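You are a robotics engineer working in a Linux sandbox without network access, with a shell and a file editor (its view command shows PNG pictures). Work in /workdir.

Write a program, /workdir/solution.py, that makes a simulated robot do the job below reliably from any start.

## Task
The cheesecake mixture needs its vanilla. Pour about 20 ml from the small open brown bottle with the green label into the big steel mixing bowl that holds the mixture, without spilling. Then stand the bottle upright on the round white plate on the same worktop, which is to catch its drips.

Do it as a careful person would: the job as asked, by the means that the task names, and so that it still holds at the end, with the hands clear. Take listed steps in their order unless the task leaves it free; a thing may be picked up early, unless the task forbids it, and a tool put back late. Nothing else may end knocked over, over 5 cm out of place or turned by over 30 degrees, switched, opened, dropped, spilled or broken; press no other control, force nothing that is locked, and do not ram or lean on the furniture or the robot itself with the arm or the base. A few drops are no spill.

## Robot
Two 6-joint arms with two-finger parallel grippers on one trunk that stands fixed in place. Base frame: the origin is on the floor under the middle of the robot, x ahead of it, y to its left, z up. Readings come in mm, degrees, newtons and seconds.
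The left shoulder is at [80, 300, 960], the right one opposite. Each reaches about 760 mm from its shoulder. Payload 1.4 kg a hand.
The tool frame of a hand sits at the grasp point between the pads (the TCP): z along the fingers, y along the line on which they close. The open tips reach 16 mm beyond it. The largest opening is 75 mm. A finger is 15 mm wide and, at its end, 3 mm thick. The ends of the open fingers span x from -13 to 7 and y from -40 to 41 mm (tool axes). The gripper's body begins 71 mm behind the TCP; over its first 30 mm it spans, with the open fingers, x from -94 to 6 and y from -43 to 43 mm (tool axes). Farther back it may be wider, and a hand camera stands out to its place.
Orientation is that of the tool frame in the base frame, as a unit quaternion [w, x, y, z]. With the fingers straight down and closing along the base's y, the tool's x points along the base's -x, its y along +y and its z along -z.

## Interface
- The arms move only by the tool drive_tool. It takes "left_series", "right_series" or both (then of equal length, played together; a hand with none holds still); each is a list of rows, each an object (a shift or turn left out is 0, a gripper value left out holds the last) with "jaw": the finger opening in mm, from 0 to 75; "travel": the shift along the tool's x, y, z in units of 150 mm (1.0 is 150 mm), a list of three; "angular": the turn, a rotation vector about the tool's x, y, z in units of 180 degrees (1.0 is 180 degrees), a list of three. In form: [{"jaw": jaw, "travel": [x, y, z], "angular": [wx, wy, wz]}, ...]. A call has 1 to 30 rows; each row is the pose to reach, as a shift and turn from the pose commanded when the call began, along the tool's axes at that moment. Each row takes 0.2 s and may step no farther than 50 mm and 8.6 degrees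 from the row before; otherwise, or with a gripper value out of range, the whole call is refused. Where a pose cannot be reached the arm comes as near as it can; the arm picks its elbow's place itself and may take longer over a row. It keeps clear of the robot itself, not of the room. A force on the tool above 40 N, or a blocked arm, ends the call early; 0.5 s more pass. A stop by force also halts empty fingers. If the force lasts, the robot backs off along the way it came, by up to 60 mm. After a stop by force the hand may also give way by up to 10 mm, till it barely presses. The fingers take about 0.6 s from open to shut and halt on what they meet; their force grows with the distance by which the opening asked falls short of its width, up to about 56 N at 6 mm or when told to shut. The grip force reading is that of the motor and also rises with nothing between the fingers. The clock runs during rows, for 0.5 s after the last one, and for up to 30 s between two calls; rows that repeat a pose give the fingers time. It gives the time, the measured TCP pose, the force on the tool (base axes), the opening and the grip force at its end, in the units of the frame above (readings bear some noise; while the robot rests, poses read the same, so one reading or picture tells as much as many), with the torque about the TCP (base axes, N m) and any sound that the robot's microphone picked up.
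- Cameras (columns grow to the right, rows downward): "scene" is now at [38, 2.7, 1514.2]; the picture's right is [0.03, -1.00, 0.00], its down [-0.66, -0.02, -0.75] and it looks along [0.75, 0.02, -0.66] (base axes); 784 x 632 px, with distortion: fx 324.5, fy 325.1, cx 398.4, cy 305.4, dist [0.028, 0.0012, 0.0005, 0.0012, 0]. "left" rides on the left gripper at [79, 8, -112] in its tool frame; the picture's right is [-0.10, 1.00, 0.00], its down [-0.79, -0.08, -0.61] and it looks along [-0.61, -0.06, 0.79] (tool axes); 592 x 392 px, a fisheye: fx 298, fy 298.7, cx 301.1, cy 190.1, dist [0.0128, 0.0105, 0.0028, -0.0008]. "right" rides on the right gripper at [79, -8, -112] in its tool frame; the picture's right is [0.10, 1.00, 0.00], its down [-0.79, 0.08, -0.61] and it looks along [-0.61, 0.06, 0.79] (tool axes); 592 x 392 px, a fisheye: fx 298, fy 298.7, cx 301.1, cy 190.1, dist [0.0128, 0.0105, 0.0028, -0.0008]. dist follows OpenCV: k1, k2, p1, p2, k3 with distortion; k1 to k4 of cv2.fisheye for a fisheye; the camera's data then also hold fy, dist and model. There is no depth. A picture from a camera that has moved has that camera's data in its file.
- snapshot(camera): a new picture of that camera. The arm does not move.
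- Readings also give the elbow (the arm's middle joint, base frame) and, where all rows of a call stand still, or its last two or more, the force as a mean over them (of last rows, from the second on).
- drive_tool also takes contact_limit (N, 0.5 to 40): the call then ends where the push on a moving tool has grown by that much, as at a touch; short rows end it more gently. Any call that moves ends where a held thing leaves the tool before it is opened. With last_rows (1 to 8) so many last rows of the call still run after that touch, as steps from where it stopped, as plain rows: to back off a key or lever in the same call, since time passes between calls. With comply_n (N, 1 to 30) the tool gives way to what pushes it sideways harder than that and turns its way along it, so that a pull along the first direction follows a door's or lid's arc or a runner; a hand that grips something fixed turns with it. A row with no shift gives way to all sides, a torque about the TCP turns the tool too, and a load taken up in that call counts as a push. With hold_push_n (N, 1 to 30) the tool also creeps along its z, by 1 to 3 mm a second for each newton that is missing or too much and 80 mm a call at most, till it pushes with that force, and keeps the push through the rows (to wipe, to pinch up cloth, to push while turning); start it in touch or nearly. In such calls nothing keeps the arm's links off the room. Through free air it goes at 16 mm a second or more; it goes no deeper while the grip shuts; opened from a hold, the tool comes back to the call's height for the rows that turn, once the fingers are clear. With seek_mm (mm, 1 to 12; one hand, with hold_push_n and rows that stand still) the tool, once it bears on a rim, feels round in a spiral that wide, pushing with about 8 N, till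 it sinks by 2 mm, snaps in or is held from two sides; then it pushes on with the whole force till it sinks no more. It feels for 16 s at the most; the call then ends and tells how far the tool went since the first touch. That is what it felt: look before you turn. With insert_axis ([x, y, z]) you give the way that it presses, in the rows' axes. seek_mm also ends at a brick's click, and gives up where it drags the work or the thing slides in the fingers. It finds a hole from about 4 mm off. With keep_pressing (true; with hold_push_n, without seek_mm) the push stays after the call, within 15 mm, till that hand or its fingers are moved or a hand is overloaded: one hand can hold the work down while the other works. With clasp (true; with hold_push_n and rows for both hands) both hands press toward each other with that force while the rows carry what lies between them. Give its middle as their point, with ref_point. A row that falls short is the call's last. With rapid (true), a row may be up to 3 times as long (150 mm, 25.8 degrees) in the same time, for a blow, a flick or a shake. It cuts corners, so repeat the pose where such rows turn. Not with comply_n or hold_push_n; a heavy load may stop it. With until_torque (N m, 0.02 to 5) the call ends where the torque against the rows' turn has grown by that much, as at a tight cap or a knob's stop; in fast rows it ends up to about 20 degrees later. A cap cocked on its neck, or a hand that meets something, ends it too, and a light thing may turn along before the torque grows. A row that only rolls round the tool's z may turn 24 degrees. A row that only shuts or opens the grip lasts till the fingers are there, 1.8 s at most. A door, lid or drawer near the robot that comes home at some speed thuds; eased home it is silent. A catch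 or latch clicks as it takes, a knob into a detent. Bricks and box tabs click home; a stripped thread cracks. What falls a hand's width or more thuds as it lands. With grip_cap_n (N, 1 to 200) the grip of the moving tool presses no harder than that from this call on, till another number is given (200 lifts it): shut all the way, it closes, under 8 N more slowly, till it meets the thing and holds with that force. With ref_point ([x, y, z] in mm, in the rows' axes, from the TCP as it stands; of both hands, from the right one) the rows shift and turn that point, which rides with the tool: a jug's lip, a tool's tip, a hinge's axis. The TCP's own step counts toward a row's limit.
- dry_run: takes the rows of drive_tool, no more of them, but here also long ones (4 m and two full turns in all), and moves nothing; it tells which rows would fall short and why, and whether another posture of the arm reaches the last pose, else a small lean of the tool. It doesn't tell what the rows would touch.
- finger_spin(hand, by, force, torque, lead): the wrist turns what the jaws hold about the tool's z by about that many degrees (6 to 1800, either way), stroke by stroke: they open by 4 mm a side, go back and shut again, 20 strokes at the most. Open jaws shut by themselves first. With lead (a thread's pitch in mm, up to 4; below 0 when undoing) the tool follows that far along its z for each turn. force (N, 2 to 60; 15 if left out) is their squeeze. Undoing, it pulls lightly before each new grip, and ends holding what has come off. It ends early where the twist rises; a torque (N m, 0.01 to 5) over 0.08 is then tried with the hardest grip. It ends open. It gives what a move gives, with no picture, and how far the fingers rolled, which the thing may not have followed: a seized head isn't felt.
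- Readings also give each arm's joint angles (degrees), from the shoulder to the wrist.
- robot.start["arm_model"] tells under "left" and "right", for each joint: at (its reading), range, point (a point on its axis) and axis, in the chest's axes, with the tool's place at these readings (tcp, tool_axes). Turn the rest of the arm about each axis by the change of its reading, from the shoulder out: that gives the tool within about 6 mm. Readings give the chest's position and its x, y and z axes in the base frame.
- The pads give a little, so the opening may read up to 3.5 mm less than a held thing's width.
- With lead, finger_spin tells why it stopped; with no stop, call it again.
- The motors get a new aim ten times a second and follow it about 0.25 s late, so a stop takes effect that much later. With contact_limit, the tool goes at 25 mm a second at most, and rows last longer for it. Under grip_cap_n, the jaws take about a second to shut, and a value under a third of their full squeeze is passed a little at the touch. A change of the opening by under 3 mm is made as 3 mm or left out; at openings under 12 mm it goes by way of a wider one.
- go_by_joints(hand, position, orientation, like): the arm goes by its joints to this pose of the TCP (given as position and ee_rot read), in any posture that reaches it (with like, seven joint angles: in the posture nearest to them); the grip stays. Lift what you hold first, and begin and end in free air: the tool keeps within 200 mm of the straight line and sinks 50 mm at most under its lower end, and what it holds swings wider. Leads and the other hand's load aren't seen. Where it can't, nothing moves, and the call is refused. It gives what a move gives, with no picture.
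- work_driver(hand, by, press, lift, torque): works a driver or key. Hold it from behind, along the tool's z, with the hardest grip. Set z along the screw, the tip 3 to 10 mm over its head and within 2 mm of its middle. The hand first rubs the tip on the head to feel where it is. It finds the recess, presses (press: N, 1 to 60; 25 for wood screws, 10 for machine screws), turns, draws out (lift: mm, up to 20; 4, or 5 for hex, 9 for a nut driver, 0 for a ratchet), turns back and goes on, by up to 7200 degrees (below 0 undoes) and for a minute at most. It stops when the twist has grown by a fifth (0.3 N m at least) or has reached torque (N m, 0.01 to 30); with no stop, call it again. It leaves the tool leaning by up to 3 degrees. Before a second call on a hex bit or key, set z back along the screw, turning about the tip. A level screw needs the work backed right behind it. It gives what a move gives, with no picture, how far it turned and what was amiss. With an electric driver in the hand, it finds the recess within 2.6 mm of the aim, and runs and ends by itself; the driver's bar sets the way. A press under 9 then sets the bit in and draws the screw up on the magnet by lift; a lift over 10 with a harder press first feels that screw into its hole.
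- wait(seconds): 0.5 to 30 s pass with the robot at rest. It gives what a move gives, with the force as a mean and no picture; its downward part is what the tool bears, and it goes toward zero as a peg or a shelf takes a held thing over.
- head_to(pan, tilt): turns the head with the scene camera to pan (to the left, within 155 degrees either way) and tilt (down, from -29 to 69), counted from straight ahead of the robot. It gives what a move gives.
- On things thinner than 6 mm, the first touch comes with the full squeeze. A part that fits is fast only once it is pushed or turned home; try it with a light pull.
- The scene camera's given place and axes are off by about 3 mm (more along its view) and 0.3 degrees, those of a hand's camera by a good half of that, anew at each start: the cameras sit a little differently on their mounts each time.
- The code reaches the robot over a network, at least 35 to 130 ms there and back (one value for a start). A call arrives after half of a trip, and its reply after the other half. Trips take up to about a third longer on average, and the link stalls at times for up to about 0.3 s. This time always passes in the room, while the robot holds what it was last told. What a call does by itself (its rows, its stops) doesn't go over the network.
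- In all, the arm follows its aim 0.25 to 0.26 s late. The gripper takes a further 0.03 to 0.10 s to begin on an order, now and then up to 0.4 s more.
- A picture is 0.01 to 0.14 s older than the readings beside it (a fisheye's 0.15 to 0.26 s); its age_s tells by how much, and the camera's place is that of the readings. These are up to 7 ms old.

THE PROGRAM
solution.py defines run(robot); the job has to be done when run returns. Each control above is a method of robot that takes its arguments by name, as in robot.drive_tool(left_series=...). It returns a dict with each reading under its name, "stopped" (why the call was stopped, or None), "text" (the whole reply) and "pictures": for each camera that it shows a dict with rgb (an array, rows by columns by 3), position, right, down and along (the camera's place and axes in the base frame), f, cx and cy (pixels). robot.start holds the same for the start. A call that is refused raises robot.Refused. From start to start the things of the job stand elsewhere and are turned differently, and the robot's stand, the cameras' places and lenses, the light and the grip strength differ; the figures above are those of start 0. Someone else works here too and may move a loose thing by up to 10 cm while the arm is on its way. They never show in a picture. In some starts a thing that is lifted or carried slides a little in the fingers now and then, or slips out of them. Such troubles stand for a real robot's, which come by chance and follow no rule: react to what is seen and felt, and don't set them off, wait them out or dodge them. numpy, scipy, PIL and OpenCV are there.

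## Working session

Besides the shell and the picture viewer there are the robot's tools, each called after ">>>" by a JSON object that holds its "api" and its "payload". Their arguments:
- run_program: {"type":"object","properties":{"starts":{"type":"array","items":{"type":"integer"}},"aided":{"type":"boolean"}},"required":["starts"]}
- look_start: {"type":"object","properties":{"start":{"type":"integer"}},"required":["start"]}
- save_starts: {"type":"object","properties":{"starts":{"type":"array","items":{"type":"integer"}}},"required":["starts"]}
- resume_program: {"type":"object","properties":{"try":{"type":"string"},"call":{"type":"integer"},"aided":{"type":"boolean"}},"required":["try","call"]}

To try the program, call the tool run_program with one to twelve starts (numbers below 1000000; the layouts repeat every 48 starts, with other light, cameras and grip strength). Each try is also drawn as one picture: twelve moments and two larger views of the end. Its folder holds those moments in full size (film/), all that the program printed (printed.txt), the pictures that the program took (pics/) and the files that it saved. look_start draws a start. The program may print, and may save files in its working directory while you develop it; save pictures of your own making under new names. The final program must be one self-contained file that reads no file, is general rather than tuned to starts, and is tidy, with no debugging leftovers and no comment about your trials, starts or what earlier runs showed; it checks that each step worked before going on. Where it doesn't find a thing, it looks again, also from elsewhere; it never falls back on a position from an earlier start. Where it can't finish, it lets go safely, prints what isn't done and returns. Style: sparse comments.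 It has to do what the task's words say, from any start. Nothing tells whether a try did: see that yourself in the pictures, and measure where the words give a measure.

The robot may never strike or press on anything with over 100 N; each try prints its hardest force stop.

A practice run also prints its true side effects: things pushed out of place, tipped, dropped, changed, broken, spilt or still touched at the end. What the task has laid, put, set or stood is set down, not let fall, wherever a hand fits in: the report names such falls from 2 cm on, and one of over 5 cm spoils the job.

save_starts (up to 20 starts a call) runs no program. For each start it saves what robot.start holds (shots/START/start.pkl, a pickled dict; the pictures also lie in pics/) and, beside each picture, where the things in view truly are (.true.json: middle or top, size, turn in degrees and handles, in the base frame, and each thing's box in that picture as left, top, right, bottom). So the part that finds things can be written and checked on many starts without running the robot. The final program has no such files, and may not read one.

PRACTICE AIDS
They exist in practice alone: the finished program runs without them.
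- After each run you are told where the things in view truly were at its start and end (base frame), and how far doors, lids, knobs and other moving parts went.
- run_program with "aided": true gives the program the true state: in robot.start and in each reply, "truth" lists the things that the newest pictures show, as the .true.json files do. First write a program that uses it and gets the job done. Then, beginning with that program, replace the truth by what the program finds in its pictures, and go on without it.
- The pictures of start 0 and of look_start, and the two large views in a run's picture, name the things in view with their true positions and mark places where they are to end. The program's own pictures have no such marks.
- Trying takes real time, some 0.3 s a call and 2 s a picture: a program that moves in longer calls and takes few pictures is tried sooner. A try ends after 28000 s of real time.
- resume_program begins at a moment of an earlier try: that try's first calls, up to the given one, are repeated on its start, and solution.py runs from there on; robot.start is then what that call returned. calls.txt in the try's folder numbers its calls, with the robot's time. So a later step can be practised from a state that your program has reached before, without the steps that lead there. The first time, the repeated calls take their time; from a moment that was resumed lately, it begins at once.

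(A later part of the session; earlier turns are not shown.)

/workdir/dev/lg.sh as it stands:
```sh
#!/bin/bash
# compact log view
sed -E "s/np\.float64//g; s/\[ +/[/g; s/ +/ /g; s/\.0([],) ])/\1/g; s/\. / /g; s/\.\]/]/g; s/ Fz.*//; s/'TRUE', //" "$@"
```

>>> {"api": "run_program", "payload": {"starts": [8,56,43,31,4,5,6,7], "aided": true}}

```text
start 8: the program ran to its end; ended at 165 s after 208 calls; force stops 0; side effects: none; picture: runs/015_start8/film.png
truly, at the start (base frame, mm): vanilla extract bottle middle [540.0, -59.0, 962.0], turned -81.0 degrees; steel mixing bowl middle [649.0, 231.0, 973.0], turned -45.0 degrees; side plate middle [638.0, -232.0, 910.0], turned 125.0 degrees; mixer speed switch middle [368.0, 355.0, 1014.0], slid to -0.0 (shut 0.0, open 21.0); hand mixer middle [428.0, 326.0, 1002.0], turned -26.0 degrees; beater middle [528.0, 258.0, 1057.0], turned 64.0 degrees; beater middle [543.0, 291.0, 1057.0], turned 64.0 degrees; front left ring key middle [643.0, 127.0, 903.0], slid to -0.0 (shut 0.0, open 2.0); back left ring key middle [661.0, 108.0, 903.0], slid to -0.0 (shut 0.0, open 2.0); right pan cupboard door middle [391.0, 286.0, 509.0], turned to 0.0 degrees (shut 0.0, open 92.0); top baking drawer middle [764.0, -205.0, 756.0], slid to 0.0 (shut 0.0, open 380.0); bamboo chopping board middle [607.0, 507.0, 911.0], turned -47.0 degrees; front right ring key middle [680.0, 90.0, 903.0], slid to -0.0 (shut 0.0, open 2.0); dessert glass middle [378.0, 653.0, 941.0], turned -45.0 degrees; black bottle cap middle [785.0, -148.0, 908.0], turned -45.0 degrees; strawberry middle [582.0, 554.0, 941.0], turned -25.0 degrees
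truly, at the end (base frame, mm): vanilla extract bottle middle [643.0, -225.0, 968.0], turned -99.0 degrees; steel mixing bowl middle [649.0, 231.0, 973.0], turned -45.0 degrees; side plate middle [638.0, -232.0, 910.0], turned 125.0 degrees; hand mixer middle [428.0, 326.0, 1002.0], turned -26.0 degrees; beater middle [528.0, 258.0, 1057.0], turned 64.0 degrees; beater middle [543.0, 291.0, 1057.0], turned 64.0 degrees; front left ring key middle [643.0, 127.0, 903.0], slid to -0.0 (shut 0.0, open 2.0); bamboo chopping board middle [607.0, 507.0, 911.0], turned -47.0 degrees; dessert glass middle [378.0, 653.0, 941.0], turned -45.0 degrees; back left ring key middle [661.0, 108.0, 903.0], slid to -0.0 (shut 0.0, open 2.0); strawberry middle [582.0, 554.0, 941.0], turned -25.0 degrees; front right ring key middle [680.0, 90.0, 903.0], slid to -0.0 (shut 0.0, open 2.0); back right ring key middle [698.0, 71.0, 903.0], slid to -0.0 (shut 0.0, open 2.0)
truly, parts that move: mixer speed switch slides from 0 (shut) to 21 (open) mm: -0 at the start, -0 to -0 on the way, -0 at the end; front left ring key slides from 0 (shut) to 2 (open) mm: -0 at the start, -0 to -0 on the way, -0 at the end; back left ring key slides from 0 (shut) to 2 (open) mm: -0 at the start, -0 to -0 on the way, -0 at the end; right pan cupboard door turns from 0 (shut) to 92 (open) degrees: 0 at the start, 0 to 0 on the way, 0 at the end; top baking drawer slides from 0 (shut) to 380 (open) mm: 0 at the start, 0 to 0 on the way, 0 at the end; front right ring key slides from 0 (shut) to 2 (open) mm: -0 at the start, -0 to -0 on the way, -0 at the end; back right ring key slides from 0 (shut) to 2 (open) mm: -0 at the start, -0 to -0 on the way, -0 at the end; hob minus key slides from 0 (shut) to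 2 (open) mm: -0 at the start, -0 to -0 on the way, -0 at the end
the bottle slipped from the fingers; looking again

start 56: the program ran to its end; ended at 146 s after 197 calls; force stops 0; side effects: none; picture: runs/015_start56/film.png
truly, at the start (base frame, mm): vanilla extract bottle middle [540.0, -59.0, 962.0], turned -81.0 degrees; steel mixing bowl middle [649.0, 231.0, 973.0], turned -45.0 degrees; side plate middle [638.0, -232.0, 910.0], turned 125.0 degrees; mixer speed switch middle [368.0, 355.0, 1014.0], slid to -0.0 (shut 0.0, open 21.0); hand mixer middle [428.0, 326.0, 1002.0], turned -26.0 degrees; beater middle [528.0, 258.0, 1057.0], turned 64.0 degrees; beater middle [543.0, 291.0, 1057.0], turned 64.0 degrees; front left ring key middle [643.0, 127.0, 903.0], slid to -0.0 (shut 0.0, open 2.0); back left ring key middle [661.0, 108.0, 903.0], slid to -0.0 (shut 0.0, open 2.0); right pan cupboard door middle [391.0, 286.0, 509.0], turned to 0.0 degrees (shut 0.0, open 92.0); top baking drawer middle [764.0, -205.0, 756.0], slid to 0.0 (shut 0.0, open 380.0); bamboo chopping board middle [607.0, 507.0, 911.0], turned -47.0 degrees; front right ring key middle [680.0, 90.0, 903.0], slid to -0.0 (shut 0.0, open 2.0); dessert glass middle [378.0, 653.0, 941.0], turned -45.0 degrees; black bottle cap middle [785.0, -148.0, 908.0], turned -45.0 degrees; strawberry middle [582.0, 554.0, 941.0], turned -25.0 degrees
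truly, at the end (base frame, mm): vanilla extract bottle middle [642.0, -225.0, 968.0], turned -103.0 degrees; steel mixing bowl middle [649.0, 231.0, 973.0], turned -45.0 degrees; side plate middle [638.0, -232.0, 910.0], turned 125.0 degrees; hand mixer middle [428.0, 326.0, 1002.0], turned -26.0 degrees; beater middle [528.0, 258.0, 1057.0], turned 64.0 degrees; beater middle [543.0, 291.0, 1057.0], turned 64.0 degrees; front left ring key middle [643.0, 127.0, 903.0], slid to -0.0 (shut 0.0, open 2.0); bamboo chopping board middle [607.0, 507.0, 911.0], turned -47.0 degrees; dessert glass middle [378.0, 653.0, 941.0], turned -45.0 degrees; back left ring key middle [661.0, 108.0, 903.0], slid to -0.0 (shut 0.0, open 2.0); strawberry middle [582.0, 554.0, 941.0], turned -25.0 degrees; front right ring key middle [680.0, 90.0, 903.0], slid to -0.0 (shut 0.0, open 2.0); back right ring key middle [698.0, 71.0, 903.0], slid to -0.0 (shut 0.0, open 2.0); strawberry middle [557.0, 638.0, 942.0], turned 25.0 degrees
truly, parts that move: mixer speed switch slides from 0 (shut) to 21 (open) mm: -0 at the start, -0 to -0 on the way, -0 at the end; front left ring key slides from 0 (shut) to 2 (open) mm: -0 at the start, -0 to -0 on the way, -0 at the end; back left ring key slides from 0 (shut) to 2 (open) mm: -0 at the start, -0 to -0 on the way, -0 at the end; right pan cupboard door turns from 0 (shut) to 92 (open) degrees: 0 at the start, 0 to 0 on the way, 0 at the end; top baking drawer slides from 0 (shut) to 380 (open) mm: 0 at the start, 0 to 0 on the way, 0 at the end; front right ring key slides from 0 (shut) to 2 (open) mm: -0 at the start, -0 to -0 on the way, -0 at the end; back right ring key slides from 0 (shut) to 2 (open) mm: -0 at the start, -0 to -0 on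 the way, -0 at the end; hob minus key slides from 0 (shut) to 2 (open) mm: -0 at the start, -0 to -0 on the way, -0 at the end

start 43: the program ran to its end; ended at 153 s after 181 calls; force stops 0; side effects: none; picture: runs/015_start43/film.png
truly, at the start (base frame, mm): vanilla extract bottle middle [667.0, 1.0, 962.0], turned -100.0 degrees; steel mixing bowl middle [685.0, 266.0, 973.0], turned -45.0 degrees; side plate middle [704.0, -246.0, 910.0], turned 30.0 degrees; hand mixer middle [463.0, 361.0, 1002.0], turned -26.0 degrees; beater middle [563.0, 294.0, 1057.0], turned 64.0 degrees; beater middle [579.0, 326.0, 1057.0], turned 64.0 degrees; front left ring key middle [678.0, 162.0, 903.0], slid to -0.0 (shut 0.0, open 2.0); back left ring key middle [697.0, 144.0, 903.0], slid to -0.0 (shut 0.0, open 2.0); front right ring key middle [715.0, 125.0, 903.0], slid to -0.0 (shut 0.0, open 2.0); back right ring key middle [733.0, 107.0, 903.0], slid to -0.0 (shut 0.0, open 2.0); right pan cupboard door middle [427.0, 321.0, 509.0], turned to 0.0 degrees (shut 0.0, open 92.0); hob minus key middle [759.0, 81.0, 903.0], slid to -0.0 (shut 0.0, open 2.0); bamboo chopping board middle [642.0, 542.0, 911.0], turned -47.0 degrees; hob plus key middle [779.0, 61.0, 903.0], slid to -0.0 (shut 0.0, open 2.0); strawberry middle [617.0, 589.0, 941.0], turned -25.0 degrees; top baking drawer middle [799.0, -170.0, 756.0], slid to 0.0 (shut 0.0, open 380.0)
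truly, at the end (base frame, mm): vanilla extract bottle middle [709.0, -245.0, 968.0], turned -124.0 degrees; steel mixing bowl middle [685.0, 266.0, 973.0], turned -45.0 degrees; side plate middle [704.0, -246.0, 910.0], turned 30.0 degrees; mixer speed switch middle [403.0, 390.0, 1014.0], slid to -0.0 (shut 0.0, open 21.0); hand mixer middle [463.0, 361.0, 1002.0], turned -26.0 degrees; beater middle [563.0, 294.0, 1057.0], turned 64.0 degrees; beater middle [579.0, 326.0, 1057.0], turned 64.0 degrees; front left ring key middle [678.0, 162.0, 903.0], slid to -0.0 (shut 0.0, open 2.0); back left ring key middle [697.0, 144.0, 903.0], slid to -0.0 (shut 0.0, open 2.0); dessert glass middle [414.0, 688.0, 941.0], turned -45.0 degrees; bamboo chopping board middle [642.0, 542.0, 911.0], turned -47.0 degrees; front right ring key middle [715.0, 125.0, 903.0], slid to -0.0 (shut 0.0, open 2.0)
truly, parts that move: front left ring key slides from 0 (shut) to 2 (open) mm: -0 at the start, -0 to -0 on the way, -0 at the end; back left ring key slides from 0 (shut) to 2 (open) mm: -0 at the start, -0 to -0 on the way, -0 at the end; front right ring key slides from 0 (shut) to 2 (open) mm: -0 at the start, -0 to -0 on the way, -0 at the end; back right ring key slides from 0 (shut) to 2 (open) mm: -0 at the start, -0 to -0 on the way, -0 at the end; right pan cupboard door turns from 0 (shut) to 92 (open) degrees: 0 at the start, 0 to 0 on the way, 0 at the end; hob minus key slides from 0 (shut) to 2 (open) mm: -0 at the start, -0 to -0 on the way, -0 at the end; hob plus key slides from 0 (shut) to 2 (open) mm: -0 at the start, -0 to -0 on the way, -0 at the end; top baking drawer slides from 0 (shut) to 380 (open) mm: 0 at the start, 0 to 0 on the way, 0 at the end

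start 31: the program ran to its end; ended at 143 s after 195 calls; force stops 0; side effects: none; picture: runs/015_start31/film.png
truly, at the start (base frame, mm): vanilla extract bottle middle [552.0, 126.0, 962.0], turned -99.0 degrees; steel mixing bowl middle [685.0, 266.0, 973.0], turned -45.0 degrees; side plate middle [692.0, -227.0, 910.0], turned 114.0 degrees; hand mixer middle [463.0, 361.0, 1002.0], turned -26.0 degrees; beater middle [563.0, 294.0, 1057.0], turned 64.0 degrees; beater middle [579.0, 326.0, 1057.0], turned 64.0 degrees; back left ring key middle [697.0, 144.0, 903.0], slid to -0.0 (shut 0.0, open 2.0); right pan cupboard door middle [427.0, 321.0, 509.0], turned to 0.0 degrees (shut 0.0, open 92.0); bamboo chopping board middle [642.0, 542.0, 911.0], turned -47.0 degrees; strawberry middle [617.0, 589.0, 941.0], turned -25.0 degrees; top baking drawer middle [799.0, -170.0, 756.0], slid to 0.0 (shut 0.0, open 380.0)
truly, at the end (base frame, mm): vanilla extract bottle middle [694.0, -218.0, 968.0], turned -139.0 degrees; steel mixing bowl middle [685.0, 266.0, 973.0], turned -45.0 degrees; side plate middle [692.0, -227.0, 910.0], turned 114.0 degrees; mixer speed switch middle [403.0, 390.0, 1014.0], slid to -0.0 (shut 0.0, open 21.0); beater eject button middle [409.0, 387.0, 1062.0], slid to -0.0 (shut 0.0, open 5.0); hand mixer middle [463.0, 361.0, 1002.0], turned -26.0 degrees; beater middle [563.0, 294.0, 1057.0], turned 64.0 degrees; beater middle [579.0, 326.0, 1057.0], turned 64.0 degrees; front left ring key middle [678.0, 162.0, 903.0], slid to -0.0 (shut 0.0, open 2.0); back left ring key middle [697.0, 144.0, 903.0], slid to -0.0 (shut 0.0, open 2.0); dessert glass middle [414.0, 688.0, 941.0], turned -45.0 degrees
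truly, parts that move: back left ring key slides from 0 (shut) to 2 (open) mm: -0 at the start, -0 to -0 on the way, -0 at the end; right pan cupboard door turns from 0 (shut) to 92 (open) degrees: 0 at the start, 0 to 0 on the way, 0 at the end; top baking drawer slides from 0 (shut) to 380 (open) mm: 0 at the start, 0 to 0 on the way, 0 at the end; beater eject button slides from 0 (shut) to 5 (open) mm: -0 at the start, -0 to -0 on the way, -0 at the end; mixer speed switch slides from 0 (shut) to 21 (open) mm: -0 at the start, -0 to -0 on the way, -0 at the end; hob plus key slides from 0 (shut) to 2 (open) mm: -0 at the start, -0 to -0 on the way, -0 at the end; front left ring key slides from 0 (shut) to 2 (open) mm: -0 at the start, -0 to -0 on the way, -0 at the end; front right ring key slides from 0 (shut) to 2 (open) mm: -0 at the start, -0 to -0 on the way, -0 at the end

start 4: the program ran to its end; ended at 218 s after 263 calls; force stops 0; side effects: none; picture: runs/015_start4/film.png
truly, at the start (base frame, mm): vanilla extract bottle middle [549.0, 77.0, 962.0], turned 164.0 degrees; steel mixing bowl middle [685.0, 266.0, 973.0], turned -45.0 degrees; side plate middle [679.0, -113.0, 910.0], turned -45.0 degrees; hand mixer middle [463.0, 361.0, 1002.0], turned -26.0 degrees; beater middle [563.0, 294.0, 1057.0], turned 64.0 degrees; beater middle [579.0, 326.0, 1057.0], turned 64.0 degrees; front left ring key middle [678.0, 162.0, 903.0], slid to -0.0 (shut 0.0, open 2.0); back left ring key middle [697.0, 144.0, 903.0], slid to -0.0 (shut 0.0, open 2.0); front right ring key middle [715.0, 125.0, 903.0], slid to -0.0 (shut 0.0, open 2.0); right pan cupboard door middle [427.0, 321.0, 509.0], turned to 0.0 degrees (shut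 0.0, open 92.0); bamboo chopping board middle [642.0, 542.0, 911.0], turned -47.0 degrees; hob plus key middle [779.0, 61.0, 903.0], slid to -0.0 (shut 0.0, open 2.0); strawberry middle [617.0, 589.0, 941.0], turned -25.0 degrees; top baking drawer middle [799.0, -170.0, 756.0], slid to 0.0 (shut 0.0, open 380.0)
truly, at the end (base frame, mm): vanilla extract bottle middle [683.0, -109.0, 968.0], turned 97.0 degrees; steel mixing bowl middle [685.0, 266.0, 973.0], turned -45.0 degrees; side plate middle [679.0, -113.0, 910.0], turned -45.0 degrees; mixer speed switch middle [403.0, 390.0, 1014.0], slid to -0.0 (shut 0.0, open 21.0); hand mixer middle [463.0, 361.0, 1002.0], turned -26.0 degrees; beater middle [563.0, 294.0, 1057.0], turned 64.0 degrees; beater middle [579.0, 326.0, 1057.0], turned 64.0 degrees; front left ring key middle [678.0, 162.0, 903.0], slid to -0.0 (shut 0.0, open 2.0); back left ring key middle [697.0, 144.0, 903.0], slid to -0.0 (shut 0.0, open 2.0); front right ring key middle [715.0, 125.0, 903.0], slid to -0.0 (shut 0.0, open 2.0); dessert glass middle [414.0, 688.0, 941.0], turned -45.0 degrees; bamboo chopping board middle [642.0, 542.0, 911.0], turned -47.0 degrees
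truly, parts that move: front left ring key slides from 0 (shut) to 2 (open) mm: -0 at the start, -0 to -0 on the way, -0 at the end; back left ring key slides from 0 (shut) to 2 (open) mm: -0 at the start, -0 to -0 on the way, -0 at the end; front right ring key slides from 0 (shut) to 2 (open) mm: -0 at the start, -0 to -0 on the way, -0 at the end; right pan cupboard door turns from 0 (shut) to 92 (open) degrees: 0 at the start, 0 to 0 on the way, 0 at the end; hob plus key slides from 0 (shut) to 2 (open) mm: -0 at the start, -0 to -0 on the way, -0 at the end; top baking drawer slides from 0 (shut) to 380 (open) mm: 0 at the start, 0 to 0 on the way, 0 at the end; back right ring key slides from 0 (shut) to 2 (open) mm: -0 at the start, -0 to -0 on the way, -0 at the end; hob minus key slides from 0 (shut) to 2 (open) mm: -0 at the start, -0 to -0 on the way, -0 at the end
the bottle slipped from the fingers; looking again
the bottle slipped from the fingers; looking again

start 5: the program ran to its end; ended at 115 s after 195 calls; force stops 0; side effects: vanilla bottle tipped; spilled 14 ml or g; vanilla bottle was dropped, not set down; something was spilt; picture: runs/015_start5/film.png
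truly, at the start (base frame, mm): vanilla extract bottle middle [470.0, -83.0, 962.0], turned -130.0 degrees; steel mixing bowl middle [649.0, 231.0, 973.0], turned -45.0 degrees; side plate middle [626.0, -228.0, 910.0], turned -18.0 degrees; mixer speed switch middle [368.0, 355.0, 1014.0], slid to -0.0 (shut 0.0, open 21.0); hand mixer middle [428.0, 326.0, 1002.0], turned -26.0 degrees; beater middle [528.0, 258.0, 1057.0], turned 64.0 degrees; beater middle [543.0, 291.0, 1057.0], turned 64.0 degrees; front left ring key middle [643.0, 127.0, 903.0], slid to -0.0 (shut 0.0, open 2.0); back left ring key middle [661.0, 108.0, 903.0], slid to -0.0 (shut 0.0, open 2.0); right pan cupboard door middle [391.0, 286.0, 509.0], turned to 0.0 degrees (shut 0.0, open 92.0); top baking drawer middle [764.0, -205.0, 756.0], slid to 0.0 (shut 0.0, open 380.0); bamboo chopping board middle [607.0, 507.0, 911.0], turned -47.0 degrees; front right ring key middle [680.0, 90.0, 903.0], slid to -0.0 (shut 0.0, open 2.0); dessert glass middle [378.0, 653.0, 941.0], turned -45.0 degrees; black bottle cap middle [785.0, -148.0, 908.0], turned -45.0 degrees; strawberry middle [582.0, 554.0, 941.0], turned -25.0 degrees
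truly, at the end (base frame, mm): vanilla extract bottle middle [691.0, -61.0, 925.0], turned 45.0 degrees; steel mixing bowl middle [649.0, 231.0, 973.0], turned -45.0 degrees; side plate middle [626.0, -228.0, 910.0], turned -18.0 degrees; mixer speed switch middle [368.0, 355.0, 1014.0], slid to -0.0 (shut 0.0, open 21.0); hand mixer middle [428.0, 326.0, 1002.0], turned -26.0 degrees; beater middle [528.0, 258.0, 1057.0], turned 64.0 degrees; beater middle [543.0, 291.0, 1057.0], turned 64.0 degrees; front left ring key middle [643.0, 127.0, 903.0], slid to -0.0 (shut 0.0, open 2.0); bamboo chopping board middle [607.0, 507.0, 911.0], turned -47.0 degrees; dessert glass middle [378.0, 653.0, 941.0], turned -45.0 degrees; back left ring key middle [661.0, 108.0, 903.0], slid to -0.0 (shut 0.0, open 2.0); strawberry middle [582.0, 554.0, 941.0], turned -25.0 degrees; front right ring key middle [680.0, 90.0, 903.0], slid to -0.0 (shut 0.0, open 2.0); back right ring key middle [698.0, 71.0, 903.0], slid to -0.0 (shut 0.0, open 2.0)
truly, parts that move: mixer speed switch slides from 0 (shut) to 21 (open) mm: -0 at the start, -0 to -0 on the way, -0 at the end; front left ring key slides from 0 (shut) to 2 (open) mm: -0 at the start, -0 to -0 on the way, -0 at the end; back left ring key slides from 0 (shut) to 2 (open) mm: -0 at the start, -0 to -0 on the way, -0 at the end; right pan cupboard door turns from 0 (shut) to 92 (open) degrees: 0 at the start, 0 to 0 on the way, 0 at the end; top baking drawer slides from 0 (shut) to 380 (open) mm: 0 at the start, 0 to 0 on the way, 0 at the end; front right ring key slides from 0 (shut) to 2 (open) mm: -0 at the start, -0 to -0 on the way, -0 at the end; back right ring key slides from 0 (shut) to 2 (open) mm: -0 at the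 start, -0 to -0 on the way, -0 at the end; hob minus key slides from 0 (shut) to 2 (open) mm: -0 at the start, -0 to -0 on the way, -0 at the end
the bottle slipped from the fingers; looking again
FAILED the bottle was not found

start 6: the program ran to its end; ended at 109 s after 163 calls; force stops 0; side effects: none; picture: runs/015_start6/film.png
truly, at the start (base frame, mm): vanilla extract bottle middle [528.0, 78.0, 962.0], turned -143.0 degrees; steel mixing bowl middle [649.0, 302.0, 973.0], turned -45.0 degrees; side plate middle [621.0, -147.0, 910.0], turned -107.0 degrees; mixer speed switch middle [368.0, 425.0, 1014.0], slid to -0.0 (shut 0.0, open 21.0); hand mixer middle [428.0, 397.0, 1002.0], turned -26.0 degrees; beater middle [528.0, 329.0, 1057.0], turned 64.0 degrees; beater middle [543.0, 361.0, 1057.0], turned 64.0 degrees; front left ring key middle [643.0, 197.0, 903.0], slid to -0.0 (shut 0.0, open 2.0); back left ring key middle [661.0, 179.0, 903.0], slid to -0.0 (shut 0.0, open 2.0); right pan cupboard door middle [391.0, 357.0, 509.0], turned to 0.0 degrees (shut 0.0, open 92.0); front right ring key middle [680.0, 161.0, 903.0], slid to -0.0 (shut 0.0, open 2.0); bamboo chopping board middle [607.0, 577.0, 911.0], turned -47.0 degrees; back right ring key middle [698.0, 142.0, 903.0], slid to -0.0 (shut 0.0, open 2.0); top baking drawer middle [764.0, -134.0, 756.0], slid to 0.0 (shut 0.0, open 380.0); strawberry middle [582.0, 624.0, 941.0], turned -25.0 degrees; dessert glass middle [378.0, 723.0, 941.0], turned -45.0 degrees
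truly, at the end (base frame, mm): vanilla extract bottle middle [625.0, -142.0, 968.0], turned -150.0 degrees; steel mixing bowl middle [649.0, 302.0, 973.0], turned -45.0 degrees; side plate middle [621.0, -147.0, 910.0], turned -107.0 degrees; hand mixer middle [428.0, 397.0, 1002.0], turned -26.0 degrees; beater middle [528.0, 329.0, 1057.0], turned 64.0 degrees; beater middle [543.0, 361.0, 1057.0], turned 64.0 degrees; front left ring key middle [643.0, 197.0, 903.0], slid to -0.0 (shut 0.0, open 2.0); back left ring key middle [661.0, 179.0, 903.0], slid to -0.0 (shut 0.0, open 2.0); front right ring key middle [680.0, 161.0, 903.0], slid to -0.0 (shut 0.0, open 2.0); back right ring key middle [698.0, 142.0, 903.0], slid to -0.0 (shut 0.0, open 2.0); bamboo chopping board middle [607.0, 577.0, 911.0], turned -47.0 degrees
truly, parts that move: mixer speed switch slides from 0 (shut) to 21 (open) mm: -0 at the start, -0 to -0 on the way, -0 at the end; front left ring key slides from 0 (shut) to 2 (open) mm: -0 at the start, -0 to -0 on the way, -0 at the end; back left ring key slides from 0 (shut) to 2 (open) mm: -0 at the start, -0 to -0 on the way, -0 at the end; right pan cupboard door turns from 0 (shut) to 92 (open) degrees: 0 at the start, 0 to 0 on the way, 0 at the end; front right ring key slides from 0 (shut) to 2 (open) mm: -0 at the start, -0 to -0 on the way, -0 at the end; back right ring key slides from 0 (shut) to 2 (open) mm: -0 at the start, -0 to -0 on the way, -0 at the end; top baking drawer slides from 0 (shut) to 380 (open) mm: 0 at the start, 0 to 0 on the way, 0 at the end; hob minus key slides from 0 (shut) to 2 (open) mm: -0 at the start, -0 to -0 on the way, -0 at the end

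start 7: the program ran to its end; ended at 191 s after 246 calls; force stops 0; side effects: none; picture: runs/015_start7/film.png
truly, at the start (base frame, mm): vanilla extract bottle middle [564.0, 30.0, 962.0], turned 38.0 degrees; steel mixing bowl middle [685.0, 266.0, 973.0], turned -45.0 degrees; side plate middle [680.0, -227.0, 910.0], turned 30.0 degrees; hand mixer middle [463.0, 361.0, 1002.0], turned -26.0 degrees; beater middle [563.0, 294.0, 1057.0], turned 64.0 degrees; beater middle [579.0, 326.0, 1057.0], turned 64.0 degrees; front left ring key middle [678.0, 162.0, 903.0], slid to -0.0 (shut 0.0, open 2.0); back left ring key middle [697.0, 144.0, 903.0], slid to -0.0 (shut 0.0, open 2.0); front right ring key middle [715.0, 125.0, 903.0], slid to -0.0 (shut 0.0, open 2.0); back right ring key middle [733.0, 107.0, 903.0], slid to -0.0 (shut 0.0, open 2.0); right pan cupboard door middle [427.0, 321.0, 509.0], turned to 0.0 degrees (shut 0.0, open 92.0); hob minus key middle [759.0, 81.0, 903.0], slid to -0.0 (shut 0.0, open 2.0); bamboo chopping board middle [642.0, 542.0, 911.0], turned -47.0 degrees; strawberry middle [617.0, 589.0, 941.0], turned -25.0 degrees; top baking drawer middle [799.0, -170.0, 756.0], slid to 0.0 (shut 0.0, open 380.0)
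truly, at the end (base frame, mm): vanilla extract bottle middle [686.0, -226.0, 968.0], turned 19.0 degrees; steel mixing bowl middle [685.0, 266.0, 973.0], turned -45.0 degrees; side plate middle [680.0, -227.0, 910.0], turned 30.0 degrees; mixer speed switch middle [403.0, 390.0, 1014.0], slid to -0.0 (shut 0.0, open 21.0); hand mixer middle [463.0, 361.0, 1002.0], turned -26.0 degrees; beater middle [563.0, 294.0, 1057.0], turned 64.0 degrees; beater middle [579.0, 326.0, 1057.0], turned 64.0 degrees; front left ring key middle [678.0, 162.0, 903.0], slid to -0.0 (shut 0.0, open 2.0); back left ring key middle [697.0, 144.0, 903.0], slid to -0.0 (shut 0.0, open 2.0); dessert glass middle [414.0, 688.0, 941.0], turned -45.0 degrees; front right ring key middle [715.0, 125.0, 903.0], slid to -0.0 (shut 0.0, open 2.0); bamboo chopping board middle [642.0, 542.0, 911.0], turned -47.0 degrees
truly, parts that move: front left ring key slides from 0 (shut) to 2 (open) mm: -0 at the start, -0 to -0 on the way, -0 at the end; back left ring key slides from 0 (shut) to 2 (open) mm: -0 at the start, -0 to -0 on the way, -0 at the end; front right ring key slides from 0 (shut) to 2 (open) mm: -0 at the start, -0 to -0 on the way, -0 at the end; back right ring key slides from 0 (shut) to 2 (open) mm: -0 at the start, -0 to -0 on the way, -0 at the end; right pan cupboard door turns from 0 (shut) to 92 (open) degrees: 0 at the start, 0 to 0 on the way, 0 at the end; hob minus key slides from 0 (shut) to 2 (open) mm: -0 at the start, -0 to -0 on the way, -0 at the end; top baking drawer slides from 0 (shut) to 380 (open) mm: 0 at the start, 0 to 0 on the way, 0 at the end; hob plus key slides from 0 (shut) to 2 (open) mm: -0 at the start, -0 to -0 on the way, -0 at the end
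the bottle slipped from the fingers; looking again
```

```bash
cd /workdir && ls && ls dev && wc -l dev/base.py dev/vis.py dev/job.py && cat dev/sum.sh
```

```text
dev
pics
runs
shots
solution.py
start0
base.py
build.py
dd.py
dd2.py
dd3.py
dd4.py
dd5.py
dd6.py
dd7.py
devlog.py
draw.py
e1.py
e2.py
e3.py
e4.py
ecommon.py
fing.py
geo.py
grid.py
job.py
lg.sh
lib.py
m1.png
mock.py
mont.py
off.py
pk.py
pl.sh
post.py
prof.py
sum.sh
tab.py
top.py
tri.py
tv.py
tv2.py
vert.py
vis.py
x1.py
x_dump.py
x_fill.py
x_grip.py
z.png
z1.png
z2.png
  172 dev/base.py
  246 dev/vis.py
  316 dev/job.py
  734 total
#!/bin/bash
for f in "$@"; do echo "== $f"; /workdir/dev/lg.sh $f/log.txt | awk '/^tip/{t=$4} /flow/{if($2>0.75) fl=fl sprintf("%.1f:%.1f ", t, $2)} /^hold/{h=h sprintf("%s/%.0f ",int($4+.5),$6)} /again/{a=a $0 "; "} /^ONSET/{print " " fl $0} /^END/{print " " $0} /LOST|FAILED|ODD|no longer/{sub(/ err .* gap/," gap"); print " " substr($0,1,170)} END{print " " h; print " " a}' | sed 's/, /,/g; s/  */ /g'; done
```

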